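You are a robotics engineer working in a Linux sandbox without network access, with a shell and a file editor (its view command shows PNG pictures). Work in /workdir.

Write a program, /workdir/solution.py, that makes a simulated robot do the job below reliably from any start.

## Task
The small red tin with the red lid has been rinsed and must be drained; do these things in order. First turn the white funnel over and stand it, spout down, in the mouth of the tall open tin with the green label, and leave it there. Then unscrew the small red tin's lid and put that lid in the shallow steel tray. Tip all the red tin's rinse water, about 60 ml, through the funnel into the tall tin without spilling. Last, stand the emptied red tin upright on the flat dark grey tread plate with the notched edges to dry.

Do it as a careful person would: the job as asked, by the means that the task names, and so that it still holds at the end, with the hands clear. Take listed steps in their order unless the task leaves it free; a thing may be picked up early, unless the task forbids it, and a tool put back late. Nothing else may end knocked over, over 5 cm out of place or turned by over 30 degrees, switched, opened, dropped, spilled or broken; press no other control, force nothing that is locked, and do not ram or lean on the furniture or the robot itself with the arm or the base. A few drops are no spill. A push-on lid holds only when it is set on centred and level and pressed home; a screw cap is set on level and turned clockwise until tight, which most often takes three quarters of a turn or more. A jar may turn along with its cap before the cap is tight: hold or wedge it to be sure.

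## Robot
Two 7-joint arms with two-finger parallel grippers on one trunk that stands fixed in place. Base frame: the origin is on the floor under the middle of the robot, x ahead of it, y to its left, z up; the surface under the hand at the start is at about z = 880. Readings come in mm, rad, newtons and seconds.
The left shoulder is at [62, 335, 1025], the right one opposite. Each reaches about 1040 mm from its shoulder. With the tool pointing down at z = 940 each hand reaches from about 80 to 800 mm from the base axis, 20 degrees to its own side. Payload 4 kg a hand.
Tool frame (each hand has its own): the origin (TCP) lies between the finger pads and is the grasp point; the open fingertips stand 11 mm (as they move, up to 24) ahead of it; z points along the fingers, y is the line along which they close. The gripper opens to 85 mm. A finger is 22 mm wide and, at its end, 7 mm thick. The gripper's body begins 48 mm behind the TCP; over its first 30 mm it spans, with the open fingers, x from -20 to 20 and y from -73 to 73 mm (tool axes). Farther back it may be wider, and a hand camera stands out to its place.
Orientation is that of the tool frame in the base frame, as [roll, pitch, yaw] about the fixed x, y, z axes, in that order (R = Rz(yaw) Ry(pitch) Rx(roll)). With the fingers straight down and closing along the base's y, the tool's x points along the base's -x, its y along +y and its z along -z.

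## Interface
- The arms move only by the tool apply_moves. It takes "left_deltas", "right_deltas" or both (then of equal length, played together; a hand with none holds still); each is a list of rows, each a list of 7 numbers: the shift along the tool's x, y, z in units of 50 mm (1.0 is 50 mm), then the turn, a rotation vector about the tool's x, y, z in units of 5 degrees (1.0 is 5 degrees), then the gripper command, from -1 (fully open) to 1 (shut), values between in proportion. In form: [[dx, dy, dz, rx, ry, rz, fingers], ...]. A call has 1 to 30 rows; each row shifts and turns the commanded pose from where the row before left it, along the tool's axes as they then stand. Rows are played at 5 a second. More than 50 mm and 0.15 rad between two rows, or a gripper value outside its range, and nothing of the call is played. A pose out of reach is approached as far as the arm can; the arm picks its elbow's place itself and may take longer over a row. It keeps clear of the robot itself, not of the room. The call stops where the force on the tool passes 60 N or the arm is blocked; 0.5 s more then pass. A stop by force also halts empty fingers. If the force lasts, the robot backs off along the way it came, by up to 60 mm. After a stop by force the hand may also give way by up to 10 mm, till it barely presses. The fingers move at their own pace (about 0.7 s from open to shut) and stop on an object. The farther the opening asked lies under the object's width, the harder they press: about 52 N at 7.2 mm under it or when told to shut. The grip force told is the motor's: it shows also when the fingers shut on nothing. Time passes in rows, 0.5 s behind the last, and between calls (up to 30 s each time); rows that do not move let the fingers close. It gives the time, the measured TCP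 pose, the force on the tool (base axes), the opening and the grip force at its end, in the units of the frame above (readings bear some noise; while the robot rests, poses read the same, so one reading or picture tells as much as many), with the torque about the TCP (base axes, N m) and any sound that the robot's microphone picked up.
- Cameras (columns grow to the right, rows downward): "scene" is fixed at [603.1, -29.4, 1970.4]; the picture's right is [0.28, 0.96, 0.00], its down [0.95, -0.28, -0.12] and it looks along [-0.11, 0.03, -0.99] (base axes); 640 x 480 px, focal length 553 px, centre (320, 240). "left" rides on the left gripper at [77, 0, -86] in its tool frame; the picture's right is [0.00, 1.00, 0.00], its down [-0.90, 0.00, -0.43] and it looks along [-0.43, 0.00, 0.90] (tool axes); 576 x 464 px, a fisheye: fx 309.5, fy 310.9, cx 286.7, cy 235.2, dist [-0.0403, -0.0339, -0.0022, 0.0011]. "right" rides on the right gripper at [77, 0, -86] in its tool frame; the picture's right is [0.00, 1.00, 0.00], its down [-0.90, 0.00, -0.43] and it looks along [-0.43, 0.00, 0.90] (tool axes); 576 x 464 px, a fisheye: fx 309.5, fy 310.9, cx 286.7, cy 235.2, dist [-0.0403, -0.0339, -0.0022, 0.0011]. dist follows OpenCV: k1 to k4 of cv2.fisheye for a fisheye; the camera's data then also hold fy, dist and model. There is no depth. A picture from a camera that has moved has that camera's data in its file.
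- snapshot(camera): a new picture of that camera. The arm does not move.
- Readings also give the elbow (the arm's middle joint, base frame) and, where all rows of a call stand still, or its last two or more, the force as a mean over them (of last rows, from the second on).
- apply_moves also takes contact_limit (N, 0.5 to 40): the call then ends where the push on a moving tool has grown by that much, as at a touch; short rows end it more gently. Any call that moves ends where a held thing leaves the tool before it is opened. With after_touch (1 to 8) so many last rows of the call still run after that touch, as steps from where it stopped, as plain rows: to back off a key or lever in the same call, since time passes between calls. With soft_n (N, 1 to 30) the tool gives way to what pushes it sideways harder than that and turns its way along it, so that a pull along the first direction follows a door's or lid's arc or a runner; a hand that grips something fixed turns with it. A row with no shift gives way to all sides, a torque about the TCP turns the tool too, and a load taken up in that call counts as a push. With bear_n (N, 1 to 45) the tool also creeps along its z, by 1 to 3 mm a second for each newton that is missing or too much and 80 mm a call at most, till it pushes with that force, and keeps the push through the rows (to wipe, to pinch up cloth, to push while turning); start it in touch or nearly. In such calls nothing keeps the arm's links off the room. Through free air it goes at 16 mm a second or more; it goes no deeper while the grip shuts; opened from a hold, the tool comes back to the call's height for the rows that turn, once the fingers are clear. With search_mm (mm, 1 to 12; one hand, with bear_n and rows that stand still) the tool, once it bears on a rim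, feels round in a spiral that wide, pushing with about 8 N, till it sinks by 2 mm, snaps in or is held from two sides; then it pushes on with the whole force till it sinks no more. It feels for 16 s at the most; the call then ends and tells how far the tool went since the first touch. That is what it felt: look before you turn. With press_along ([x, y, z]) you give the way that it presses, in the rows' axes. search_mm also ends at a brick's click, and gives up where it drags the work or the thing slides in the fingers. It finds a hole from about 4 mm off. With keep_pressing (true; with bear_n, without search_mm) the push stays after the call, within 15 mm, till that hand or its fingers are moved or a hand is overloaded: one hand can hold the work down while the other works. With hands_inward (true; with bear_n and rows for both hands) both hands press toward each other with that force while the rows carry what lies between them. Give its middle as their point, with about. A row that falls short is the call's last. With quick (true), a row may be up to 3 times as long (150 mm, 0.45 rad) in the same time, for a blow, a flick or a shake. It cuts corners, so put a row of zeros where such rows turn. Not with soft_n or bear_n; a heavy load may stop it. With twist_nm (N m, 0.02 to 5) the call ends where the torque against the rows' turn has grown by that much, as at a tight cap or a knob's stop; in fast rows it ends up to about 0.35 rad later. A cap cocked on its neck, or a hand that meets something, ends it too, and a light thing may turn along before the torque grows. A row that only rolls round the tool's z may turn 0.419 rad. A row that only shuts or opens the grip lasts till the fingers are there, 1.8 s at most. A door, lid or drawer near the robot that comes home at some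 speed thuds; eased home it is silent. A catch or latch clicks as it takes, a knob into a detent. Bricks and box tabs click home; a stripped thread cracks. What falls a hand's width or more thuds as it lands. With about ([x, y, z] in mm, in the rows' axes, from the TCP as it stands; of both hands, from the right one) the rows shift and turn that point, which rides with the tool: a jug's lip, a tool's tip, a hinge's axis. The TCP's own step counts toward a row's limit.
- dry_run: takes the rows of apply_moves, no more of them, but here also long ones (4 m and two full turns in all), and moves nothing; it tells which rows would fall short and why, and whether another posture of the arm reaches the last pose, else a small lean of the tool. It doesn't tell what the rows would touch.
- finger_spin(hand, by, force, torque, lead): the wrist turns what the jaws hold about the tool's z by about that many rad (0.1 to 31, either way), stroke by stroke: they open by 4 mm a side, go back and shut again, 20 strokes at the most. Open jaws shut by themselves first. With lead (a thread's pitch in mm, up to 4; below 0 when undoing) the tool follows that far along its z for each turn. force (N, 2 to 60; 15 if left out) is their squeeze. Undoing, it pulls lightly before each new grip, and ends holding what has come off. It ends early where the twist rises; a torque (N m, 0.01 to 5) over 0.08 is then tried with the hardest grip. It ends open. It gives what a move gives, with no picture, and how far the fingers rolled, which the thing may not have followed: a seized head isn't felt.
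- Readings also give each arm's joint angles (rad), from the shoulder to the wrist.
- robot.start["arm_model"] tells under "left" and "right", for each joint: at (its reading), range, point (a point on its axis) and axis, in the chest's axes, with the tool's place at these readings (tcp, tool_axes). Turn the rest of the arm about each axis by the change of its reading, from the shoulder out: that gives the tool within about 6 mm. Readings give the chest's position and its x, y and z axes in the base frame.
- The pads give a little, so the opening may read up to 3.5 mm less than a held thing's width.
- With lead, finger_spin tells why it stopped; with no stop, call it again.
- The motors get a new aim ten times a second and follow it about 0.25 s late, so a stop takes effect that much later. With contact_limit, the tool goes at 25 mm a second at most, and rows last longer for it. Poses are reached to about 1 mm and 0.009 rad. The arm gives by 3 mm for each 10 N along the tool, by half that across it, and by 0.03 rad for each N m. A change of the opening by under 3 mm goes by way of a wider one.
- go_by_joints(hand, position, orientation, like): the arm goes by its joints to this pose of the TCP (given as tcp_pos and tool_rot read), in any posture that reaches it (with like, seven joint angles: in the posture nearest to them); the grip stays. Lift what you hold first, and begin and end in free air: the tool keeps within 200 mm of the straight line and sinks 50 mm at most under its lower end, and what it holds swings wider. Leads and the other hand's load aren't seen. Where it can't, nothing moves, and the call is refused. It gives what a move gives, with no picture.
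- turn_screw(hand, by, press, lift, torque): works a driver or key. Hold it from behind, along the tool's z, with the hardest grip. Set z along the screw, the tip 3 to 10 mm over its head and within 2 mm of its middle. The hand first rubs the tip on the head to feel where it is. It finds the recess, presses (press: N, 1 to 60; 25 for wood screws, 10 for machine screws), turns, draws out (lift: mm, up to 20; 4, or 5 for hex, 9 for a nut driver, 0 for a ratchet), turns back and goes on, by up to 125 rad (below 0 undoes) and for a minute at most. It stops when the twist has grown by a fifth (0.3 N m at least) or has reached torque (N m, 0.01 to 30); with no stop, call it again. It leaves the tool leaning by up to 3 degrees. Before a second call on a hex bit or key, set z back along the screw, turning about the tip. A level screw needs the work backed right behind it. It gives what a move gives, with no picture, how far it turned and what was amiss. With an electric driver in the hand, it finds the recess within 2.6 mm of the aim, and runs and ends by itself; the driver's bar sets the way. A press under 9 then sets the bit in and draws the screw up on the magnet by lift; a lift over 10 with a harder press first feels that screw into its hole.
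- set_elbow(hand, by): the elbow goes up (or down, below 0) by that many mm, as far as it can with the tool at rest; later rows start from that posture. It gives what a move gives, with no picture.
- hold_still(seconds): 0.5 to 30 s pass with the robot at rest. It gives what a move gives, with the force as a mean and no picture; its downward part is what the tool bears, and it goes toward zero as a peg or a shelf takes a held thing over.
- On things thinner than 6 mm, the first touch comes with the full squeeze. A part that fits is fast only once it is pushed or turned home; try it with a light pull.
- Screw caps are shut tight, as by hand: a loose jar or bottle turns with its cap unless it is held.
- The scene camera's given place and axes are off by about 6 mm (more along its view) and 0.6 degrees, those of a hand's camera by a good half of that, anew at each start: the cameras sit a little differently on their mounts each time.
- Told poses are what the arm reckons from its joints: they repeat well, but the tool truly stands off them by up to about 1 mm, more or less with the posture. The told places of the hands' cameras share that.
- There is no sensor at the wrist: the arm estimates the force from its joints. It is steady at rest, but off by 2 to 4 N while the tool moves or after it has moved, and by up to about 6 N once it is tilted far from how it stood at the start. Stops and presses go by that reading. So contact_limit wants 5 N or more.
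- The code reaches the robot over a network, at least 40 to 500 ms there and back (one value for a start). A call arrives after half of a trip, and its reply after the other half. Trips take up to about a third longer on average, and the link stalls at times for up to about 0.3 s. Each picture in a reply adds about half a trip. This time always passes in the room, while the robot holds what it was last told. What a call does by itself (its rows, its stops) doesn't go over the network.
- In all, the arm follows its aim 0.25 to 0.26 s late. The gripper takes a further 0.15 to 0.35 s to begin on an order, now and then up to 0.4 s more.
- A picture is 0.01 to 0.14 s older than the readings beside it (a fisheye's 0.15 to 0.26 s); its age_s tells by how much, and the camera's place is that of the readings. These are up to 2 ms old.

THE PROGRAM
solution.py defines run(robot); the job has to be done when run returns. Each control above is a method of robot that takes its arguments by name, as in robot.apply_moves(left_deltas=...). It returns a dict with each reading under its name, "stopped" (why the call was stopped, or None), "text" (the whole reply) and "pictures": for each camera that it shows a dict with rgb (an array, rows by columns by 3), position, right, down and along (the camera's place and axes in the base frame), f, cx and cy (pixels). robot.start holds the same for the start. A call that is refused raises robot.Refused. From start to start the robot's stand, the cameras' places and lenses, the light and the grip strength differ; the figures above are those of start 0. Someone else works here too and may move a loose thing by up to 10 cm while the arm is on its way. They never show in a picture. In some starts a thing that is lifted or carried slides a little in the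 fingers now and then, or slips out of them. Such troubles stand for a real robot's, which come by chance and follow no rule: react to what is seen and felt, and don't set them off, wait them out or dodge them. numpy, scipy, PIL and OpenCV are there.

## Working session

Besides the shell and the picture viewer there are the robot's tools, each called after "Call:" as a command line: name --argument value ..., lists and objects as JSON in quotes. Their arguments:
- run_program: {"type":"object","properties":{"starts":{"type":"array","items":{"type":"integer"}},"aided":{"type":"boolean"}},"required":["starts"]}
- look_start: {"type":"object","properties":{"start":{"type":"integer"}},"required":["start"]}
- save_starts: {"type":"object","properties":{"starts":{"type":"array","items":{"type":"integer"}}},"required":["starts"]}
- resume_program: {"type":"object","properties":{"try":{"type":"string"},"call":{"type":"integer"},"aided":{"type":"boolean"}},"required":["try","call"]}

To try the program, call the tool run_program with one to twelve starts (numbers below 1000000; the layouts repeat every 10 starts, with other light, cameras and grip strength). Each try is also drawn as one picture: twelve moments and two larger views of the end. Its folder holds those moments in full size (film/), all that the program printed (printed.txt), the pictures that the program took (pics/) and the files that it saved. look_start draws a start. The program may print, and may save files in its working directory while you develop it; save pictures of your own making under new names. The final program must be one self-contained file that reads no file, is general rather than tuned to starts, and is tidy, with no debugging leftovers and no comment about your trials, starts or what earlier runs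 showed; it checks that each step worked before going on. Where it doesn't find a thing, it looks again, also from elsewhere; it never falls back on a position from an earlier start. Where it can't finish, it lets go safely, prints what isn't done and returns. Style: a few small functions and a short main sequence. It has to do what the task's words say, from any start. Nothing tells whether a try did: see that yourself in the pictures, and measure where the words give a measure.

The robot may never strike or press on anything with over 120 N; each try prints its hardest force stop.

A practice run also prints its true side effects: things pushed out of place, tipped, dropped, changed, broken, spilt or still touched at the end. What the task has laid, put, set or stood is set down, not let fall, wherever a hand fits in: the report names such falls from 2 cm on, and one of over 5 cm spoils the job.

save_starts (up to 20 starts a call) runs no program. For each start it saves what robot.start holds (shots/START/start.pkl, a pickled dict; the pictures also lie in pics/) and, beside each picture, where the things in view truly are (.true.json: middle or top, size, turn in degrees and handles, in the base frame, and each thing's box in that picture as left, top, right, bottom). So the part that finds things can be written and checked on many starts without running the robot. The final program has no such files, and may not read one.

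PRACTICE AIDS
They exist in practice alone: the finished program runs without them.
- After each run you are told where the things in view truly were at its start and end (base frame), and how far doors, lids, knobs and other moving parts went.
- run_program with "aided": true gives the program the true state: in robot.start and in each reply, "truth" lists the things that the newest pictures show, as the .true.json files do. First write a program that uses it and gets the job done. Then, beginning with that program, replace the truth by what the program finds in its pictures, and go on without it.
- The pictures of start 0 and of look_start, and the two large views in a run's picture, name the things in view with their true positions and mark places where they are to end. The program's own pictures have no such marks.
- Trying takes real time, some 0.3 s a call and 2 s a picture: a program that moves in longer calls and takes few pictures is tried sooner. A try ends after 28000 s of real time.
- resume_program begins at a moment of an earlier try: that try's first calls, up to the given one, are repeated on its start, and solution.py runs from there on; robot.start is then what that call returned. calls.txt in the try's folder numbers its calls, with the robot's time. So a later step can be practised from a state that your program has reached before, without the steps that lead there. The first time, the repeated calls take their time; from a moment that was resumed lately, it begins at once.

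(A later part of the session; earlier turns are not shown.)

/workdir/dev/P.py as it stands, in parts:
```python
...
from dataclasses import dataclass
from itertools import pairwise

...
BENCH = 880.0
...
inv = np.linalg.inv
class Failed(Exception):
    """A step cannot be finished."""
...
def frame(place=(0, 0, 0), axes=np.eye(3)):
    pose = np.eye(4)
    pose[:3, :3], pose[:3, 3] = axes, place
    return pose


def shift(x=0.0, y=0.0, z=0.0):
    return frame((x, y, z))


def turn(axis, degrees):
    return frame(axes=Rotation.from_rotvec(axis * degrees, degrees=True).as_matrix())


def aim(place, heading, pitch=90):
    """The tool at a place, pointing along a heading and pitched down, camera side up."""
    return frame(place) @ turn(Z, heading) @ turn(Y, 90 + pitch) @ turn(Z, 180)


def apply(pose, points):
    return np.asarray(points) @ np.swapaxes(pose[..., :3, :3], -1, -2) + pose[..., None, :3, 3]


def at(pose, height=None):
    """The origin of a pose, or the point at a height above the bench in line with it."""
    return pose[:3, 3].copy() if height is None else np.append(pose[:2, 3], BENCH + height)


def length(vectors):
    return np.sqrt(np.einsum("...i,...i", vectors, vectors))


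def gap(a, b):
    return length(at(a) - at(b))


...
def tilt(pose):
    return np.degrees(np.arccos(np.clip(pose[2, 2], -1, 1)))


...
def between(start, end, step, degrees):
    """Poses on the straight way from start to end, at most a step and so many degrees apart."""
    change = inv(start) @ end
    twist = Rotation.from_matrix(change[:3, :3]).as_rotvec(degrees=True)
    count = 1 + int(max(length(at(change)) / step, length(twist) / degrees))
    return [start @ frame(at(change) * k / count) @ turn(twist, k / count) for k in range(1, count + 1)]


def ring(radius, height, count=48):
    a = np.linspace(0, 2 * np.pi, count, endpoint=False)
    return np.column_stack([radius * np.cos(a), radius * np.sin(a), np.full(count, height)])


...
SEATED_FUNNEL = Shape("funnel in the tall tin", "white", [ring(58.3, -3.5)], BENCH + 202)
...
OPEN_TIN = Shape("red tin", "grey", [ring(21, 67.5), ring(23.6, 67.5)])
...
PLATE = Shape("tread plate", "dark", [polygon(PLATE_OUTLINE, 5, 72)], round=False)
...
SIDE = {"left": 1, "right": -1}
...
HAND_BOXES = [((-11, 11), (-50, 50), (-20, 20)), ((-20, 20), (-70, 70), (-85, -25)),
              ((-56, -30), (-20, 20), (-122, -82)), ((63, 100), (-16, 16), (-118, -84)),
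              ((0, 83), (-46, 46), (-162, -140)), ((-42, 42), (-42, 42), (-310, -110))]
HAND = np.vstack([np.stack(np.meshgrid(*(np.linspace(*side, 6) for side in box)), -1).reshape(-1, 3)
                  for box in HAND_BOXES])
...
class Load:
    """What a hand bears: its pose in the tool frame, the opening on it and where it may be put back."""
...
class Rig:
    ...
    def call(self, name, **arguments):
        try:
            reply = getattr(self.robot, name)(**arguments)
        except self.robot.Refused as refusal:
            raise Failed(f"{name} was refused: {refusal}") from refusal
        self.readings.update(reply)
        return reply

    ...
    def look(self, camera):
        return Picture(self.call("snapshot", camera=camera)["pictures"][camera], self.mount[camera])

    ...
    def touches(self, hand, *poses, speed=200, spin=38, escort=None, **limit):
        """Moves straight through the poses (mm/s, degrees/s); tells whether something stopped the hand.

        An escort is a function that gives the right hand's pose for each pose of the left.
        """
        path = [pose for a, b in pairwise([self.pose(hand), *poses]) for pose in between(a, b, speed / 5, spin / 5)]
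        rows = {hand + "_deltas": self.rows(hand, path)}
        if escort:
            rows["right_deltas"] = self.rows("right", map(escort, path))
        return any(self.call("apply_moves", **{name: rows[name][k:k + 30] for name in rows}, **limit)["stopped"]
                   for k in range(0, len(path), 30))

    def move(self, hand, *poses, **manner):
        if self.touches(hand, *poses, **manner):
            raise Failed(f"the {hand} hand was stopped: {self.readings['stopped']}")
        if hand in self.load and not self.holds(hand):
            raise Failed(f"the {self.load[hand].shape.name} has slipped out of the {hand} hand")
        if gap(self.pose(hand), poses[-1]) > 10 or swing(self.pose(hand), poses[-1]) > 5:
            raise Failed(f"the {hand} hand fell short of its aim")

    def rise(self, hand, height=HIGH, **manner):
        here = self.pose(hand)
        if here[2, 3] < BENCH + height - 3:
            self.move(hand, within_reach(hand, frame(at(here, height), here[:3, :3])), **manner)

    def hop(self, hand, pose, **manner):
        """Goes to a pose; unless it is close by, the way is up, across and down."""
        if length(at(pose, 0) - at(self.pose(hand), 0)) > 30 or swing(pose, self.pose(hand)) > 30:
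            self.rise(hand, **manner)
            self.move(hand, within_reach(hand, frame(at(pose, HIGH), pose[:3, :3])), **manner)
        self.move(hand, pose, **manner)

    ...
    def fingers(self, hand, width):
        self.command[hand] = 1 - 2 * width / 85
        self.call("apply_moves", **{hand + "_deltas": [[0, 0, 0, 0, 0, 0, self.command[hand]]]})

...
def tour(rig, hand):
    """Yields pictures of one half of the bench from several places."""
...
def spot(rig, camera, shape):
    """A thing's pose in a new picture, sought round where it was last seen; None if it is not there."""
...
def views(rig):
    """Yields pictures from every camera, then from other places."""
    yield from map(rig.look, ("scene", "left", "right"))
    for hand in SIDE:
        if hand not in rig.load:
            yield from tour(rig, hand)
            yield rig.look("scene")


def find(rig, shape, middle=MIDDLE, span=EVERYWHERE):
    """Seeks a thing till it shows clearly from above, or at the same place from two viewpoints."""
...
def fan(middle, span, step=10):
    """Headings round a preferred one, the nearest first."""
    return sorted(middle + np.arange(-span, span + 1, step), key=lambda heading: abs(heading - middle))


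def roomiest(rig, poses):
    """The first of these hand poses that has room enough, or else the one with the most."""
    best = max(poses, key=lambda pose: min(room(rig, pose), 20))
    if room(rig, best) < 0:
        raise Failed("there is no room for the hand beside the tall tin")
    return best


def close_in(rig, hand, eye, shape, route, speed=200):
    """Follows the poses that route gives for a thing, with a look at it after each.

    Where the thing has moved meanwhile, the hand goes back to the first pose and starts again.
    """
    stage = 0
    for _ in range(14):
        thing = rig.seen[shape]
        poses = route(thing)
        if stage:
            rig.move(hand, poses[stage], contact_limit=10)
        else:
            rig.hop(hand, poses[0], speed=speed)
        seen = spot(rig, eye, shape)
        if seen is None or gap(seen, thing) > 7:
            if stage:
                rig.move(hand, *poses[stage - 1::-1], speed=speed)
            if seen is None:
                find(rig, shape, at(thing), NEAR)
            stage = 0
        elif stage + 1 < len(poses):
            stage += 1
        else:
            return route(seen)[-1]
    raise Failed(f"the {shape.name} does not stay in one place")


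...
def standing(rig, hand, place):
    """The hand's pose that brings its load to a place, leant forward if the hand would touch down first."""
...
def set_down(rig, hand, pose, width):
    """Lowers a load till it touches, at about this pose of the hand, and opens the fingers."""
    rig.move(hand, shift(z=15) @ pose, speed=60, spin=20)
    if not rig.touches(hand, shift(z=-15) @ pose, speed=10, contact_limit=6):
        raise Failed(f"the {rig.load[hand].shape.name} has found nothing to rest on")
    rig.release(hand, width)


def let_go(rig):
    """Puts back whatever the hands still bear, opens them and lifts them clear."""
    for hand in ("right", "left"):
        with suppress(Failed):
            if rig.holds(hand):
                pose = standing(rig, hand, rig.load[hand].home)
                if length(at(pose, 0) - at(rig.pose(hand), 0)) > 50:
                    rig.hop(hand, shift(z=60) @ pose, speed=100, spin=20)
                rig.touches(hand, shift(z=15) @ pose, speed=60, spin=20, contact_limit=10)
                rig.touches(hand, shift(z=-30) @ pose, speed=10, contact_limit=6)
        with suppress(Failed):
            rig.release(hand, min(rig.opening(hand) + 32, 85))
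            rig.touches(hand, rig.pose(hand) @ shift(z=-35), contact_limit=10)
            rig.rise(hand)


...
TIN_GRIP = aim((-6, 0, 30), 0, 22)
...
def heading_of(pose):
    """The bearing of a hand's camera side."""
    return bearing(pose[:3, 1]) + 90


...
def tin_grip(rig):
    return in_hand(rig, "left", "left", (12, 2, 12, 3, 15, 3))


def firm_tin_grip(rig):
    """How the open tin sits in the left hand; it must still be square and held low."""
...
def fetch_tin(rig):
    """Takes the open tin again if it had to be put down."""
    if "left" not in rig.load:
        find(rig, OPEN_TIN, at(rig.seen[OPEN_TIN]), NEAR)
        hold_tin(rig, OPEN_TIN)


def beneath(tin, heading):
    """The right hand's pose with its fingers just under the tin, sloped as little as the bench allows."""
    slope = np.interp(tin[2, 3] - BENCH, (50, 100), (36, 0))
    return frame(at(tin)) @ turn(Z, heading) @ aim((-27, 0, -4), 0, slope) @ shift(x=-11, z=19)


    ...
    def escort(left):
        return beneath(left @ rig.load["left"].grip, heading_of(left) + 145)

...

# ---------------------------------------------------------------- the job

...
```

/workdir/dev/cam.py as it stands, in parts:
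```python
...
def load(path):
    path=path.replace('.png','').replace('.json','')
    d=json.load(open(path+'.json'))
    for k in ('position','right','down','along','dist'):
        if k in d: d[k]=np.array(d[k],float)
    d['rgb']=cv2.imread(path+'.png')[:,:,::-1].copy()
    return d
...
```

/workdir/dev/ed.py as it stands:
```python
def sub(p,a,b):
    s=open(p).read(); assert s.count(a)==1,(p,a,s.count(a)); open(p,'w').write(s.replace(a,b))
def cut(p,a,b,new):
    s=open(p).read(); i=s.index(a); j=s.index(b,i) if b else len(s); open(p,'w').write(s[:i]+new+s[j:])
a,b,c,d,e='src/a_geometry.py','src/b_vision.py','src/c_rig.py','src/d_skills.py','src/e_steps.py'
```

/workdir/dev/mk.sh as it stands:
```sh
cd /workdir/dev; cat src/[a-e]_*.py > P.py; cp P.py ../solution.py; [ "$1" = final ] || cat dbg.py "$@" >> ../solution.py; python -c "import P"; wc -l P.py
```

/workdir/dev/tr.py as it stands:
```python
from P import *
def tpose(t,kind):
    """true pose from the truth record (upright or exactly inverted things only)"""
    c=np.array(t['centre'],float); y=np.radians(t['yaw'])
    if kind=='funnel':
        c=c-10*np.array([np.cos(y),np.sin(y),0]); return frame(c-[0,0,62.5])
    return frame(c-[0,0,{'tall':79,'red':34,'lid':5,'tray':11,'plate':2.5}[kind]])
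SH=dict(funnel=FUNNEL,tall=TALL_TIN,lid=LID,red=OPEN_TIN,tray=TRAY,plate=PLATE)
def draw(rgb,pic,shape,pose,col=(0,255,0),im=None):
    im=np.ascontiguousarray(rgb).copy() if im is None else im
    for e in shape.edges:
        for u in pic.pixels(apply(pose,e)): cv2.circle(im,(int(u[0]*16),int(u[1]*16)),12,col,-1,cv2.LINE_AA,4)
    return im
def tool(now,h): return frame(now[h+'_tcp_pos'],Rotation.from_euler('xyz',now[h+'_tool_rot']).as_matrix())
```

Call:
resume_program --try "015_start11" --call 109 --aided true

```text
start 11: the program ran to its end; ended at 368 s after 84 calls; force stops 0; side effects: none; picture: runs/019_start11/film.png
truly, at the start (base frame, mm): funnel middle [450.0, 240.0, 942.0], turned -90.0 degrees; steam oil tin middle [500.0, 50.0, 959.0], turned -90.0 degrees; tapping paste tin middle [420.0, -130.0, 914.0], turned -90.0 degrees; tread plate middle [751.0, 93.0, 883.0], turned -90.0 degrees; lid middle [420.0, -130.0, 946.0], turned -90.0 degrees; lid middle [370.0, 130.0, 885.0], turned -90.0 degrees; steel parts tray middle [400.0, -320.0, 891.0], turned -90.0 degrees
truly, at the end (base frame, mm): funnel middle [494.0, 58.0, 1018.0], turned 119.0 degrees; steam oil tin middle [500.0, 50.0, 959.0], turned -90.0 degrees; tapping paste tin middle [751.0, 92.0, 918.0], turned -96.0 degrees; tread plate middle [751.0, 93.0, 883.0], turned -90.0 degrees; union nut on the gauge pipe middle [583.0, -156.0, 886.0], turned -89.0 degrees; pressure gauge middle [652.0, -167.0, 890.0], turned -89.0 degrees; thick copper pipe middle [644.0, -145.0, 887.0], turned -90.0 degrees; union nut on the bent pipe middle [625.0, -214.0, 885.0], turned -90.0 degrees; thin copper pipe middle [670.0, -151.0, 882.0], turned -90.0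 degrees; bent copper pipe middle [660.0, -233.0, 887.0], turned -90.0 degrees; valve adjuster middle [756.0, -20.0, 909.0], turned to 0.0 degrees (shut -180.0, open 180.0); valve adjuster middle [758.0, -70.0, 909.0], turned to -0.0 degrees (shut -180.0, open 180.0); copper channel middle [657.0, -3.0, 884.0], turned -90.0 degrees; safety valve middle [756.0, -20.0, 894.0], turned -90.0 degrees; copper washer middle [728.0, -202.0, 881.0], turned -90.0 degrees; safety valve middle [758.0, -70.0, 894.0], turned -90.0 degrees
truly, parts that move: timer dial turns from 0 (shut) to 120 (open) degrees: 0 at the start, 0 to 0 on the way, 0 at the end; valve lever turns from 0 (shut) to 60 (open) degrees: -0 at the start, -0 to -0 on the way, -0 at the end; valve adjuster turns from -180 (shut) to 180 (open) degrees: 0 at the start, 0 to 0 on the way, 0 at the end; valve adjuster turns from -180 (shut) to 180 (open) degrees: -0 at the start, -0 to -0 on the way, -0 at the end; valve adjuster turns from -180 (shut) to 180 (open) degrees: 0 at the start, 0 to 0 on the way, 0 at the end; pump lever turns from 0 (shut) to 30 (open) degrees: -0 at the start, -0 to -0 on the way, -0 at the end
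Trouble: the left hand was stopped: stopped in row 3 (left hand): the held thing left the tool; the commanded pose is now the measured one
Done.
```

```bash
cd /workdir/dev; python show.py 019_start11 c 6 32 | cut -c1-190; python - <<'E'
import pickle
L=pickle.load(open('../runs/019_start11/log.pkl','rb'))
for e in L:
    if e['kind']=='call' and 6<=e['n']<=26: print(e['n'],e['t'],e['truth']['red'],e['now']['left_grasp_force'])
E
```

```text
6 drain_tin/carry_tin/hop/move/touches 221.8  L [417, -126, 911] 53.6 R [447, -203, 905] 19.6
7 drain_tin/carry_tin/move/touches 224.7  L [417, -126, 962] 53.6 R [446, -203, 906] 19.6
   8 _tin/carry_tin/firm_tin_grip/tin_grip/in_hand left OPEN_TIN 0.74 [421, -128, 931] tilt 0 err [1.0, 1.0, -0.0]
9 drain_tin/carry_tin/move/touches 227.0  L [417, -126, 961] 53.6 R [427, -144, 906] 19.6
   10 ry_tin/upright/firm_tin_grip/tin_grip/in_hand left OPEN_TIN 0.74 [420, -128, 930] tilt 0 err [1.0, 0.0, -1.0]
11 drain_tin/carry_tin/move/touches 229.2  L [416, -126, 981] 53.6 R [425, -141, 929] 19.6
   12 ry_tin/upright/firm_tin_grip/tin_grip/in_hand left OPEN_TIN 0.75 [420, -127, 950] tilt 1 err [1.0, 0.0, -0.0]
13 drain_tin/carry_tin/move/touches 231.9  L [418, -126, 1012] 54.0 R [424, -136, 965] 19.6
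   14 ry_tin/upright/firm_tin_grip/tin_grip/in_hand left OPEN_TIN 0.76 [422, -128, 976] tilt 1 err [1.0, 1.0, 0.0]
15 drain_tin/carry_tin/move/touches 236.4  L [414, -126, 1195] 54.0 R [424, -136, 1145] 19.6
   16 ry_tin/upright/firm_tin_grip/tin_grip/in_hand left OPEN_TIN 0.75 [418, -128, 1159] tilt 0 err [1.0, 1.0, 0.0]
17 drain_tin/carry_tin/move/touches 241.4  L [472, 37, 1196] 54.0 R [474, 25, 1145] 19.6
18 drain_tin/carry_tin/move/touches 243.6  L [472, 36, 1196] 54.0 R [476, -65, 1142] 19.6
19 drain_tin/move/touches 245.7  L [472, 36, 1196] 54.0 R [531, -221, 1270] 19.6
   20 close_in/route/firm_tin_grip/tin_grip/in_hand left OPEN_TIN 0.76 [475, 33, 1160] tilt 0 err [1.0, 1.0, -0.0]
21 drain_tin/close_in/hop/move/touches 247.3  L [472, 37, 1180] 54.0 R [531, -221, 1270] 19.6
   22 drain_tin/close_in/spot right SEATED_FUNNEL 0.61 [499, 53, 1082] tilt 0 err [0.0, 4.0, 2.0]
   23 close_in/route/firm_tin_grip/tin_grip/in_hand left OPEN_TIN 0.76 [475, 35, 1144] tilt 1 err [1.0, 1.0, 0.0]
24 drain_tin/close_in/move/touches 250.6  L [468, 39, 1150] 54.0 R [531, -221, 1270] 19.6
   25 drain_tin/close_in/spot right SEATED_FUNNEL 0.58 [500, 53, 1082] tilt 0 err [1.0, 4.0, 2.0]
   26 close_in/route/firm_tin_grip/tin_grip/in_hand left OPEN_TIN 0.76 [471, 36, 1114] tilt 0 err [1.0, 1.0, 0.0]
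27 drain_tin/move/touches 252.7  L [469, 40, 1149] 54.0 R [531, -221, 1270] 19.6
28 drain_tin/tip/move/touches 255.3  L [456, 32, 1139] 54.0 R [531, -221, 1270] 19.6
   29 drain_tin/tin_grip/in_hand left OPEN_TIN 0.74 [436, 16, 1114] tilt 46 err [1.0, 1.0, 1.0]
30 drain_tin/tip/move/touches 261.2  L [463, 37, 1165] 54.0 R [531, -221, 1270] 19.6
   31 drain_tin/tin_grip/in_hand left OPEN_TIN 0.68 [436, 15, 1166] tilt 91 err [1.0, 0.0, 1.0]
32 drain_tin/tip/move/touches 264.9  L [479, 47, 1179] 54.0 R [531, -221, 1270] 19.6
6 221.8 {'centre': [419.0, -129.0, 914.0], 'yaw': -85.0, 'tilt': 0} 50.2
7 224.7 {'centre': [419.0, -129.0, 965.0], 'yaw': -81.0, 'tilt': 0} 50.5
8 224.7 {'centre': [419.0, -129.0, 965.0], 'yaw': -81.0, 'tilt': 0} 50.5
9 227.0 {'centre': [419.0, -128.0, 965.0], 'yaw': -81.0, 'tilt': 0} 49.6
10 227.0 {'centre': [419.0, -128.0, 965.0], 'yaw': -81.0, 'tilt': 0} 49.6
11 229.2 {'centre': [419.0, -128.0, 984.0], 'yaw': -79.0, 'tilt': 0} 49.9
12 229.2 {'centre': [419.0, -128.0, 984.0], 'yaw': -79.0, 'tilt': 0} 49.9
13 231.9 {'centre': [421.0, -129.0, 1010.0], 'yaw': -80.0, 'tilt': 0} 0.0
14 231.9 {'centre': [421.0, -129.0, 1010.0], 'yaw': -80.0, 'tilt': 0} 0.0
15 236.4 {'centre': [417.0, -128.0, 1193.0], 'yaw': -77.0, 'tilt': 1} 51.0
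16 236.4 {'centre': [417.0, -128.0, 1193.0], 'yaw': -77.0, 'tilt': 1} 51.0
17 241.4 {'centre': [474.0, 33.0, 1194.0], 'yaw': -99.0, 'tilt': 1} 50.8
18 243.6 {'centre': [474.0, 33.0, 1194.0], 'yaw': -99.0, 'tilt': 1} 50.3
19 245.7 {'centre': [474.0, 32.0, 1194.0], 'yaw': -99.0, 'tilt': 1} 50.1
20 245.7 {'centre': [474.0, 33.0, 1194.0], 'yaw': -99.0, 'tilt': 1} 50.1
21 247.3 {'centre': [474.0, 33.0, 1178.0], 'yaw': -100.0, 'tilt': 0} 51.0
22 247.3 {'centre': [474.0, 33.0, 1178.0], 'yaw': -100.0, 'tilt': 0} 51.0
23 247.3 {'centre': [474.0, 33.0, 1178.0], 'yaw': -100.0, 'tilt': 0} 51.0
24 250.6 {'centre': [470.0, 35.0, 1148.0], 'yaw': -99.0, 'tilt': 1} 51.0
25 250.6 {'centre': [470.0, 35.0, 1148.0], 'yaw': -99.0, 'tilt': 1} 51.0
26 250.6 {'centre': [470.0, 35.0, 1148.0], 'yaw': -99.0, 'tilt': 1} 51.0
```

```bash
cd /workdir/dev; python - <<'E'
import pickle,numpy as np
L=pickle.load(open('../runs/019_start11/log.pkl','rb'))
for e in L:
    if e['kind']=='call' and 33<=e['n']<=70 and e['name']!='snapshot': print(e['n'],e['where'][-40:],e['t'],np.round(e['now']['left_tcp_pos']).tolist(),list(e['truth']['red'].values()),e['now']['left_opening'],e['now']['left_grasp_force'],(e['stopped'] or '')[:50])
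E
```

```text
34 drain_tin 269.2 [479.0, 47.0, 1179.0] [[480.0, 42.0, 1180.0], -34.0, 127] 54.0 48.9 
35 drain_tin/tip/move/touches 275.2 [471.0, 42.0, 1148.0] [[473.0, 38.0, 1146.0], -101.0, 0] 54.0 49.8 
37 park_tin/rise/move/touches 277.2 [471.0, 42.0, 1171.0] [[473.0, 38.0, 1169.0], -101.0, 0] 54.0 48.9 
38 park_tin/move/touches 279.0 [471.0, 42.0, 1170.0] [[473.0, 38.0, 1169.0], -101.0, 0] 54.0 49.0 
40 park_tin/close_in/hop/rise/move/touches 280.7 [471.0, 42.0, 1210.0] [[473.0, 38.0, 1208.0], -101.0, 0] 54.0 49.3 
41 park_tin/close_in/hop/move/touches 284.4 [742.0, 99.0, 1209.0] [[745.0, 95.0, 1207.0], -89.0, 1] 54.0 48.9 
42 park_tin/close_in/hop/move/touches 285.7 [742.0, 100.0, 1177.0] [[745.0, 97.0, 1175.0], -89.0, 0] 54.0 49.2 
45 park_tin/close_in/hop/move/touches 288.1 [752.0, 96.0, 1176.0] [[755.0, 92.0, 1174.0], -90.0, 1] 54.0 48.4 
48 park_tin/close_in/move/touches 293.6 [751.0, 95.0, 1100.0] [[751.0, 93.0, 918.0], -90.0, 1] 0.0 36.8 stopped in row 3 (left hand): the held thing left 
49 let_go/release/fingers 295.2 [751.0, 95.0, 1100.0] [[751.0, 93.0, 918.0], -90.0, 1] 0.0 37.2 
50 let_go/touches 297.4 [751.0, 95.0, 1100.0] [[751.0, 93.0, 918.0], -90.0, 1] 0.0 37.0 
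51 let_go/rise/move/touches 298.3 [751.0, 95.0, 1100.0] [[751.0, 93.0, 918.0], -90.0, 1] 0.0 36.8 
52 let_go/release/fingers 299.9 [751.0, 95.0, 1100.0] [[751.0, 93.0, 918.0], -90.0, 1] 32.0 0.1 
53 let_go/touches 302.1 [728.0, 118.0, 1113.0] [[751.0, 93.0, 918.0], -90.0, 1] 32.0 0.1 
54 let_go/rise/move/touches 303.4 [728.0, 119.0, 1210.0] [[751.0, 93.0, 918.0], -90.0, 1] 32.0 0.0 
60 park_tin/fetch_tin/hold_tin/travel/go 311.5 [728.0, 119.0, 1210.0] [[751.0, 93.0, 918.0], -90.0, 1] 32.0 0.1 
61 park_tin/fetch_tin/hold_tin/travel/go 323.6 [738.0, 107.0, 1210.0] [[751.0, 93.0, 918.0], -90.0, 1] 32.0 0.1 
62 park_tin/fetch_tin/hold_tin/fingers 325.3 [738.0, 107.0, 1210.0] [[751.0, 93.0, 918.0], -90.0, 1] 84.8 0.2 
63 h_tin/hold_tin/close_in/hop/move/touches 327.3 [738.0, 107.0, 1001.0] [[751.0, 93.0, 918.0], -90.0, 1] 84.8 0.0 
65 fetch_tin/hold_tin/close_in/move/touches 332.6 [739.0, 104.0, 909.0] [[751.0, 93.0, 918.0], -90.0, 1] 84.8 0.1 
67 park_tin/fetch_tin/hold_tin/move/touches 334.5 [747.0, 98.0, 910.0] [[751.0, 93.0, 918.0], -90.0, 1] 84.8 0.1 
68 ark_tin/fetch_tin/hold_tin/grasp/fingers 336.6 [747.0, 98.0, 910.0] [[752.0, 93.0, 918.0], -87.0, 1] 54.4 53.8 
69 park_tin/rise/move/touches 339.9 [747.0, 99.0, 1170.0] [[750.0, 95.0, 1148.0], -88.0, 26] 54.0 52.4 
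70 park_tin/move/touches 342.7 [747.0, 99.0, 1170.0] [[751.0, 95.0, 1148.0], -88.0, 26] 54.0 52.5 
```

```bash
cd /workdir/dev; python - <<'E'
import pickle,numpy as np
L=pickle.load(open('../runs/019_start11/log.pkl','rb'))
for e in L:
    if e['kind']=='call' and 69<=e['n'] and e['name']!='snapshot': print(e['n'],e['where'][-30:],e['t'],np.round(e['now']['left_tcp_pos']).tolist(),list(e['truth']['red'].values()),e['now']['left_opening'],e['now']['left_grasp_force'],(e['stopped'] or '')[:30])
E
python show.py 019_start11 f 48 90 | cut -c1-150
```

```text
69 park_tin/rise/move/touches 339.9 [747.0, 99.0, 1170.0] [[750.0, 95.0, 1148.0], -88.0, 26] 54.0 52.4 
70 park_tin/move/touches 342.7 [747.0, 99.0, 1170.0] [[751.0, 95.0, 1148.0], -88.0, 26] 54.0 52.5 
72 _tin/close_in/hop/move/touches 345.1 [759.0, 91.0, 1197.0] [[756.0, 93.0, 1175.0], -95.0, 5] 54.0 52.8 
75 park_tin/close_in/move/touches 355.0 [758.0, 89.0, 1002.0] [[754.0, 92.0, 980.0], -97.0, 0] 54.0 52.5 
78 park_tin/set_down/move/touches 357.8 [758.0, 90.0, 955.0] [[752.0, 93.0, 934.0], -97.0, 3] 54.0 52.3 
79 park_tin/set_down/touches 361.0 [757.0, 89.0, 940.0] [[752.0, 92.0, 919.0], -97.0, 3] 54.0 52.2 stopped in row 12 (left hand):
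80 k_tin/set_down/release/fingers 362.6 [757.0, 89.0, 940.0] [[751.0, 92.0, 918.0], -96.0, 1] 85.2 0.1 
81 park_tin/move/touches 363.7 [750.0, 100.0, 955.0] [[751.0, 92.0, 918.0], -96.0, 1] 85.2 0.2 
82 park_tin/rise/move/touches 365.5 [750.0, 100.0, 1040.0] [[751.0, 92.0, 918.0], -96.0, 1] 85.2 0.1 
84 park_tin/rise/move/touches 368.1 [751.0, 101.0, 1209.0] [[751.0, 92.0, 918.0], -96.0, 1] 85.2 0.0 
48 park_tin/close_in/move/touches 293.6 stopped in row 3 (left hand): the held thing left the tool;  L [751, 95, 1100] 0.0 R [570, -134, 1180] 19.6
   55 park_tin/find scene PLATE 0.58 [740, 97, 880] tilt 0 err [-11.0, 4.0, -0.0]
   56 park_tin/find left PLATE 0.49 [329, -343, 880] tilt 0 err [-422.0, -436.0, -0.0]
   57 park_tin/find right PLATE 0.62 [749, 93, 880] tilt 0 err [-2.0, -0.0, -0.0]
   58 park_tin/fetch_tin/find scene OPEN_TIN 0.58 [740, 96, 880] tilt 0 err [-11.0, 3.0, -4.0]
   59 park_tin/fetch_tin/find left OPEN_TIN 0.59 [750, 97, 880] tilt 0 err [-1.0, 4.0, -4.0]
   64 park_tin/fetch_tin/hold_tin/close_in/spot left OPEN_TIN 0.60 [751, 95, 880] tilt 0 err [0.0, 2.0, -4.0]
   66 park_tin/fetch_tin/hold_tin/close_in/spot left OPEN_TIN 0.66 [751, 94, 880] tilt 0 err [0.0, 1.0, -4.0]
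   71 park_tin/close_in/route/tin_grip/in_hand left OPEN_TIN 0.64 [759, 89, 1115] tilt 21 err [-1.0, 2.0, -2.0]
   73 park_tin/close_in/spot right PLATE 0.65 [750, 92, 880] tilt 0 err [-1.0, -1.0, -0.0]
   74 park_tin/close_in/route/tin_grip/in_hand left OPEN_TIN 0.61 [759, 93, 1139] tilt 5 err [0.0, 1.0, -1.0]
   76 park_tin/close_in/spot right PLATE 0.57 [749, 92, 880] tilt 0 err [-2.0, -1.0, -0.0]
   77 park_tin/close_in/route/tin_grip/in_hand left OPEN_TIN 0.67 [758, 94, 946] tilt 3 err [2.0, 2.0, 0.0]
79 park_tin/set_down/touches 361.0 stopped in row 12 (left hand): the force on the tool changed L [757, 89, 940] 54.0 R [580, -138, 1180] 51.6
   83 park_tin/spot left OPEN_TIN 0.59 [752, 94, 880] tilt 0 err [1.0, 2.0, -4.0]
```

```bash
cd /workdir/dev; python - <<'E'
from ed import *
sub(c,'''        path = [pose for a, b in pairwise([self.pose(hand), *poses]) for pose in between(a, b, speed / 5, spin / 5)]
''','''        if escort:
            self.move("right", escort(self.pose(hand)), speed=75)
        path = [pose for a, b in pairwise([self.pose(hand), *poses]) for pose in between(a, b, speed / 5, spin / 5)]
''')
sub(d,'''    for hand in SIDE:
        if hand not in rig.load:
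            yield from tour(rig, hand)
            yield rig.look("scene")
''','''    if not rig.load:
        for hand in SIDE:
            yield from tour(rig, hand)
            yield rig.look("scene")
''')
sub(d,'"""Yields pictures from every camera, then from other places."""','"""Yields pictures from every camera and then, if the hands are free, from other places."""')
sub(d,'def close_in(rig, hand, eye, shape, route, speed=200):','def close_in(rig, hand, eye, shape, route, **manner):')
sub(d,'''            rig.move(hand, poses[stage], contact_limit=10)
        else:
            rig.hop(hand, poses[0], speed=speed)
''','''            rig.move(hand, poses[stage], contact_limit=10, **manner)
        else:
            rig.hop(hand, poses[0], **manner)
''')
sub(d,'rig.move(hand, *poses[stage - 1::-1], speed=speed)','rig.move(hand, *poses[stage - 1::-1], **manner)')
sub(d,'rig.pose(hand) @ shift(z=-35)','rig.pose(hand) @ shift(z=-70)')
cut(e,'def beneath','# ---------------------------------------------------------------- the job','''def beneath(rig, left):
    """The right hand's pose that keeps its fingers just under the tin, in case that slips.

    Near the bench the fingers slope; they draw back once the tin lies on the left hand's lower finger.
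    """
    tin = left @ rig.load["left"].grip
    slope = np.interp(tin[2, 3] - BENCH, (50, 100), (36, 0))
    back = np.interp(tilt(tin), (65, 90), (0, 90))
    return tin @ turn(Z, 145) @ aim((-27, 0, -4), 0, slope) @ shift(x=-11, z=19 - back)


def carry_tin(rig, manner):
    """Lifts the full tin gently, with looks at how it sits, and brings it over the funnel."""
    def upright(place, heading):
        return frame(place) @ turn(Z, heading) @ inv(firm_tin_grip(rig))

    left = rig.pose("left")
    tin, heading = left @ rig.load["left"].grip, heading_of(left)
    lifted = upright(at(tin, 50), heading)
    rig.fingers("right", 20)
    rig.hop("right", frame(turn(Z, heading + 145)[:3, 0] * -60) @ beneath(rig, lifted))
    rig.move("left", lifted, speed=25)
    for height in (70, 100, 280):
        rig.move("left", upright(at(tin, height), heading), **manner)
    rig.move("left", upright(at(rig.seen[SEATED_FUNNEL], 280) + (-28, -16, 0), -60), **manner)


def tipped(funnel, slant, grip):
    """The left hand's pose with the tin tipped sideways, its lip just short of the funnel's middle."""
    height = np.interp(slant, (45, 70), (72, 58))
    lip = frame(at(funnel)) @ turn(Z, -60) @ shift(0, -8, height)
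    return lip @ turn(X, -slant) @ shift(0, -24, -68) @ inv(grip)


def tip(rig, slants, **manner):
    grip = tin_grip(rig)
    rig.move("left", *(tipped(rig.seen[SEATED_FUNNEL], slant, grip) for slant in slants), **manner)


def drain_tin(rig):
    """Pours the red tin out over the funnel, slowly and till it points well downward."""
    def route(funnel):
        ready = tipped(funnel, 42, firm_tin_grip(rig))
        return [shift(z=30) @ ready, ready]

    gently = {"speed": 60, "spin": 18, "escort": partial(beneath, rig)}
    fetch_tin(rig)
    carry_tin(rig, gently)
    close_in(rig, "left", "left", SEATED_FUNNEL, route, **gently)
    tip(rig, range(43, 92, 2), **gently)
    tip(rig, range(94, 128, 3))
    rig.call("hold_still", seconds=3)
    if tilt(rig.pose("left") @ tin_grip(rig)) < 112:
        raise Failed("the red tin was not tipped far enough")
    tip(rig, range(120, 74, -5))


def laid_over(rig, pose, slant):
    """The left hand's pose with its tin leant on to the lower finger, a little above where it would stand."""
    grip = rig.load["left"].grip
    tin = pose @ grip
    pose = tin @ turn(X, -slant) @ inv(grip)
    lowest = np.vstack([apply(pose, HAND), apply(pose @ grip, ring(27, 0))])[:, 2].min()
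    return shift(z=tin[2, 3] + 15 - lowest) @ pose


def park_tin(rig):
    """Brings the red tin down to the tread plate on its side, rights it there and draws the hand away."""
    def on(plate):
        tin_grip(rig)
        place = frame(apply(plate, [(5, 2, 5)])[0])
        return roomiest(rig, [standing(rig, "left", place @ turn(Z, h)) for h in fan(-45, 40)])

    def route(plate):
        low = laid_over(rig, on(plate), 75)
        return [shift(z=200) @ low, shift(z=30) @ low]

    find(rig, PLATE)
    fetch_tin(rig)
    rig.hop("right", aim(at(rig.seen[PLATE], 300) + (-170, -230, 0), 60, 45))
    close_in(rig, "left", "right", PLATE, route, speed=100)
    pose = on(rig.seen[PLATE])
    rig.move("left", *(laid_over(rig, pose, slant) for slant in range(75, -1, -15)), speed=100)
    set_down(rig, "left", on(rig.seen[PLATE]), 85)
    rig.move("left", rig.pose("left") @ shift(z=-20), speed=50)
    rig.rise("left", 160, speed=100)
    tin = spot(rig, "left", OPEN_TIN)
    if tin is None or gap(tin, rig.seen[PLATE]) > 25:
        raise Failed("the red tin does not stand on the plate")
    rig.rise("left")


''')
sub(a,'from itertools import','from functools import partial\nfrom itertools import')
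E
sh mk.sh res.py; python - <<'E'
import pickle
from P import *
from scipy.spatial import cKDTree
class R: pass
r=R(); r.load={'left':Load(OPEN_TIN,inv(TIN_GRIP),54,None)}
F=frame((550,50,1082))
fun=np.vstack([apply(F,ring(rr,z,90)) for rr,z in ((58,0),(50,-15),(40,-30),(33,-45),(33,-80))]+[apply(F@turn(Z,112),[(75,0,0),(68,10,0),(68,-10,0)])])
K=cKDTree(fun)
dense=np.vstack([np.stack(np.meshgrid(*(np.linspace(*s,14) for s in box)),-1).reshape(-1,3) for box in [((-11,11),(-18,18),(-20,24)),((-20,20),(-45,45),(-48,-25))]+[((-20,20),(-65,65),(-85,-48))]+HAND_BOXES[2:]])
dl=np.vstack([np.stack(np.meshgrid(*(np.linspace(*s,14) for s in box)),-1).reshape(-1,3) for box in [((-11,11),(-36,36),(-20,20))]+HAND_BOXES[1:]])
for s in (42,50,60,65,70,80,91,127):
    L=tipped(F,s,r.load['left'].grip); Rr=beneath(r,tipped(F,min(s,91),r.load['left'].grip))
    print(s,'right-funnel %.0f'%K.query(apply(Rr,dense))[0].min(),'left-funnel %.0f'%K.query(apply(L,dl))[0].min(),'hands %.0f'%cKDTree(apply(L,dl)).query(apply(Rr,dense))[0].min(),'wrist %.0f'%length(at(Rr@shift(z=-310))-(62,-335,1025)))
L=pickle.load(open('../runs/019_start11/log.pkl','rb'))
for e in L:
    if e['kind']=='call' and e['n'] in (6,13,17,30): print(np.round(e['now']['right_joint angles'],2),np.round(e['now']['left_joint angles'],2))
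E
```

```text
852 P.py
42 right-funnel 11 left-funnel 12 hands 9 wrist 480
50 right-funnel 21 left-funnel 9 hands 9 wrist 501
60 right-funnel 30 left-funnel 4 hands 9 wrist 531
65 right-funnel 34 left-funnel 2 hands 9 wrist 548
70 right-funnel 49 left-funnel 1 hands 16 wrist 571
80 right-funnel 84 left-funnel 5 hands 20 wrist 627
91 right-funnel 121 left-funnel 12 hands 50 wrist 693
127 right-funnel 121 left-funnel 20 hands 65 wrist 693
[-0.26  0.75 -0.04  1.71 -0.74  1.37  2.56] [ 0.68  0.84 -0.6   2.32  2.61  1.32 -2.7 ]
[-0.37  1.02 -0.25  1.73 -0.96  1.63  2.68] [ 0.65  0.54 -0.69  2.23  2.29  1.06 -2.52]
[-0.16  0.59 -0.38  1.87 -1.53  1.33  2.43] [ 1.84 -0.47  1.14  2.12  3.08 -0.08 -2.63]
[-0.36  0.28 -0.11  1.17 -0.85  1.65  1.48] [ 2.18 -0.96  1.58  2.06  2.18 -0.45 -2.7 ]
```

```bash
cd /workdir/dev; cat > joints.py <<'E'
import pickle,glob,sys,numpy as np
lo=np.array([-3.054,-2.199,-3.054,0.035,-3.054,-2.042,-3.054]); hi=np.array([3.054,2.199,3.054,2.531,3.054,2.042,3.054])
for pat in sys.argv[2:]:
  for d in sorted(glob.glob('/workdir/runs/'+pat+'*')):
    L=[e for e in pickle.load(open(d+'/log.pkl','rb')) if e['kind']=='call']
    print(d[14:],end=' ')
    for spec in sys.argv[1].split(','):
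        h,w=spec.split(':'); E=[e for e in L if w in e['where']]
        if E: print(' '.join('%.1f'%x for x in E[-1]['now'][{'l':'left','r':'right'}[h]+'_joint angles']),end=' | ')
    print()
E
python joints.py l:hold_tin/travel,l:hold_tin/grasp,l:drain_tin/close_in,l:park_tin/set_down 014_ 015_start1 016 017; echo; python joints.py r:pass_funnel/travel,r:pass_funnel/grasp,r:seat_funnel/rel,r:hold_tin/travel,r:unscrew/grasp 014_ 015_start1 016 017; sed -n 1,60p kin.py
```

```text
014_start21 0.7 0.0 -0.4 1.9 1.5 0.4 -1.6 | 0.7 0.8 -0.5 2.3 2.6 1.3 -2.7 | -0.8 0.8 -1.9 2.2 1.9 0.5 -1.3 | -0.6 1.5 -1.5 1.8 2.6 0.6 -1.2 | 
014_start22 1.9 0.3 1.1 1.8 0.6 0.1 -0.8 | 1.6 0.9 0.8 2.1 -0.1 -0.8 -0.6 | 0.4 0.2 0.2 2.0 1.5 -0.8 -1.1 | 0.2 1.0 0.2 1.4 1.2 -0.9 -0.8 | 
014_start23 2.3 0.2 1.5 1.9 0.7 0.0 -0.9 | 1.6 0.9 0.9 2.3 0.1 -1.0 -0.8 | 1.0 0.1 0.9 2.1 1.5 -0.9 -1.1 | 0.3 0.9 0.4 1.6 0.9 -0.9 -0.8 | 
014_start24 0.9 -0.0 -0.2 2.0 1.5 0.4 -1.6 | 0.7 0.8 -0.5 2.3 2.6 1.3 -2.8 | -0.9 1.0 -1.9 2.1 1.5 0.4 -0.7 | -0.6 1.5 -1.5 1.6 2.0 0.3 -0.6 | 
014_start25 1.9 0.3 1.1 1.8 0.6 0.1 -0.8 | 1.6 0.9 0.8 2.1 -0.0 -0.8 -0.7 | 0.4 0.2 0.1 2.0 1.6 -0.8 -1.1 | 0.2 1.0 0.1 1.5 1.2 -0.8 -0.8 | 
014_start26 2.0 0.2 1.2 1.9 0.7 0.0 -0.9 | 1.6 0.9 0.9 2.3 0.1 -1.0 -0.8 | 0.9 0.1 0.8 2.1 1.5 -0.9 -1.1 | 0.2 1.0 0.3 1.5 1.2 -0.9 -0.9 | 
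014_start27 1.2 0.0 0.0 1.9 1.5 0.4 -1.7 | 0.7 0.8 -0.6 2.3 2.6 1.3 -2.7 | -0.9 0.9 -1.9 2.2 1.7 0.5 -1.0 | -0.6 1.5 -1.5 1.7 2.4 0.5 -0.9 | 
014_start28 1.9 0.2 1.1 1.8 0.7 0.1 -0.9 | 1.6 0.9 0.8 2.1 -0.1 -0.8 -0.6 | 0.5 0.1 0.2 2.0 1.4 -0.6 -1.1 | 0.2 1.0 0.2 1.5 1.0 -0.8 -0.8 | 
015_start10 2.2 0.2 1.4 1.9 0.7 0.0 -0.8 | 1.6 1.0 0.9 2.3 0.1 -1.0 -0.8 | 0.8 0.2 0.8 2.0 1.6 -1.1 -1.1 | 0.2 1.0 0.3 1.4 1.2 -1.0 -0.9 | 
015_start11 2.2 0.2 0.8 1.8 1.3 0.6 -1.6 | 0.7 0.8 -0.6 2.3 2.6 1.3 -2.7 | 
016_start31 1.0 0.0 -0.0 1.9 1.5 0.3 -1.6 | 0.7 0.8 -0.5 2.3 2.6 1.3 -2.8 | -0.9 0.9 -1.9 2.1 1.4 0.4 -0.5 | -0.6 1.5 -1.5 1.7 2.3 0.4 -0.9 | 
017_start32 2.1 0.2 1.3 1.8 0.6 0.1 -0.9 | 1.6 0.9 0.8 2.1 -0.1 -0.8 -0.6 | -0.7 0.4 -1.4 2.0 0.7 -0.0 -0.3 | -0.0 0.9 -0.4 1.5 0.7 -0.3 -0.2 | 

014_start21 -0.4 0.0 0.0 2.3 -1.6 1.6 2.3 | 0.1 0.2 -0.2 2.1 -2.0 1.1 2.4 | 0.8 0.2 -0.0 1.6 0.2 1.0 1.0 | -0.1 0.3 -0.0 1.0 0.0 1.9 0.1 | 0.5 0.3 0.0 1.7 -0.0 1.1 -2.0 | 
014_start22 -0.5 0.0 -0.0 2.3 -1.6 1.6 2.3 | -0.0 0.2 -0.3 2.1 -2.1 1.1 2.5 | 0.6 0.2 -0.1 1.5 0.2 0.9 1.2 | -0.1 0.3 -0.0 1.0 0.0 1.9 0.1 | 0.4 0.4 0.1 1.7 -0.0 1.1 -1.8 | 
014_start23 -0.5 0.0 -0.1 2.3 -1.6 1.6 2.3 | -0.1 0.2 -0.4 2.1 -2.1 1.1 2.5 | 0.7 0.3 -0.1 1.5 0.2 0.9 1.1 | -0.1 0.3 0.0 1.0 -0.0 1.9 0.1 | 0.6 0.4 0.1 1.6 -0.1 1.1 -1.9 | 
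014_start24 -0.5 0.0 -0.1 2.3 -1.6 1.6 2.3 | -0.1 0.2 -0.4 2.1 -2.1 1.0 2.5 | 0.9 0.3 -0.1 1.5 0.4 1.0 0.8 | -0.1 0.3 -0.0 1.0 0.0 1.9 0.1 | 0.6 0.3 0.1 1.7 -0.0 1.1 -2.0 | 
014_start25 -0.4 0.0 0.0 2.3 -1.6 1.6 2.3 | 0.1 0.2 -0.2 2.1 -2.0 1.1 2.4 | 0.6 0.2 -0.1 1.6 0.2 0.9 1.2 | -0.1 0.3 -0.0 1.0 0.0 1.9 0.1 | 0.4 0.4 0.1 1.7 -0.1 1.1 -1.8 | 
014_start26 -0.5 0.0 -0.0 2.3 -1.6 1.6 2.3 | -0.0 0.2 -0.3 2.2 -2.1 1.1 2.6 | 0.7 0.3 -0.0 1.5 0.1 0.9 1.2 | -0.1 0.3 -0.0 1.0 0.0 1.9 0.1 | 0.5 0.4 0.1 1.6 -0.0 1.1 -1.9 | 
014_start27 -0.4 0.0 0.0 2.3 -1.6 1.6 2.3 | -0.0 0.1 -0.3 2.1 -2.0 1.0 2.3 | 0.8 0.2 -0.1 1.6 0.3 0.9 1.0 | -0.1 0.3 -0.0 1.0 0.0 1.9 0.1 | 0.5 0.3 0.0 1.7 -0.0 1.1 -2.0 | 
014_start28 -0.5 0.0 -0.0 2.3 -1.6 1.6 2.3 | -0.0 0.2 -0.3 2.1 -2.1 1.1 2.6 | 0.7 0.2 0.0 1.6 0.1 0.9 1.2 | -0.1 0.3 0.0 1.0 -0.0 1.9 0.1 | 0.4 0.4 0.1 1.6 -0.1 1.1 -1.8 | 
015_start10 -0.5 0.0 -0.1 2.3 -1.6 1.6 2.3 | -0.1 0.2 -0.4 2.1 -2.0 1.0 2.5 | 0.7 0.3 -0.1 1.5 0.2 1.0 1.1 | -0.1 0.3 -0.0 1.0 0.0 1.9 0.1 | 0.5 0.4 0.1 1.6 -0.0 1.1 -1.9 | 
015_start11 -0.2 0.0 0.3 2.3 -1.6 1.6 2.3 | 0.2 0.2 -0.0 2.2 -2.1 1.1 2.5 | 0.7 0.2 -0.1 1.6 0.2 0.9 1.0 | -0.1 0.3 0.0 1.0 -0.0 1.9 0.1 | 0.6 0.3 0.1 1.7 -0.0 1.1 -1.9 | 
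016_start31 -0.4 0.0 0.0 2.3 -1.6 1.6 2.3 | 0.1 0.1 -0.2 2.1 -2.0 1.0 2.4 | 0.9 0.2 -0.0 1.6 0.2 1.0 1.0 | -0.1 0.3 0.0 1.0 -0.0 1.9 0.1 | 0.5 0.3 0.0 1.7 -0.0 1.1 -2.0 | 
017_start32 -0.5 0.0 -0.1 2.3 -1.6 1.6 2.3 | -0.1 0.2 -0.4 2.1 -2.1 1.0 2.5 | 0.6 0.3 -0.1 1.5 0.2 0.9 1.1 | -0.1 0.3 -0.0 1.0 0.0 1.9 0.1 | 0.4 0.4 0.1 1.7 -0.1 1.1 -1.8 | 
class Arm:
    def __init__(s,start,hand):
        m=start['arm_model'][hand]; C=np.array(start['chest axes']).T; o=np.array(start['chest position'])
        s.at=np.array(m['at']); s.low,s.high=np.array(m['range']).T
        s.points=np.array(m['point'])@C.T+o; s.axes=np.array([unit(C@a) for a in m['axis']])
        s.tcp=C@m['tcp']+o; s.tool=C@np.array(m['tool_axes']).T
    def chain(s,q):
        R,t=np.eye(3),np.zeros(3); P=[];A=[]
        for p,a,d in zip(s.points,s.axes,q-s.at):
            P.append(R@p+t); A.append(R@a)
            Q=cv2.Rodrigues(a*d)[0]; t=t+R@(p-Q@p); R=R@Q
        return R@s.tcp+t,R@s.tool,np.array(P),np.array(A)
    def solve(s,p,R,q,rounds=40,ease=0.0):
        q=np.array(q,float); mid=(s.low+s.high)/2; half=(s.high-s.low)/2
        for i in range(rounds):
            t,Q,P,A=s.chain(q)
            e=np.r_[(p-t)/300,cv2.Rodrigues(R@Q.T)[0].ravel()]
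            err=np.linalg.norm(e)
            if err<2e-3 and (not ease or i>rounds-8): return q
            J=np.vstack([np.cross(A,t-P).T/300,A.T])
            Ji=J.T@np.linalg.inv(J@J.T+1e-3*np.eye(6))
            d=Ji@e
            if ease and i<rounds-8:
                g=-((q-mid)/half)**7*ease+0.15*ease*np.r_[np.cross(A[:3],P[3]-P[:3])[:,2]/420,0,0,0,0]
                d+=g-Ji@(J@g)
            q=np.clip(q+d*min(1,0.4/(np.abs(d).max()+1e-9)),s.low,s.high)
        return None
    def margin(s,q): return float(np.minimum(q-s.low,s.high-q).min())
```

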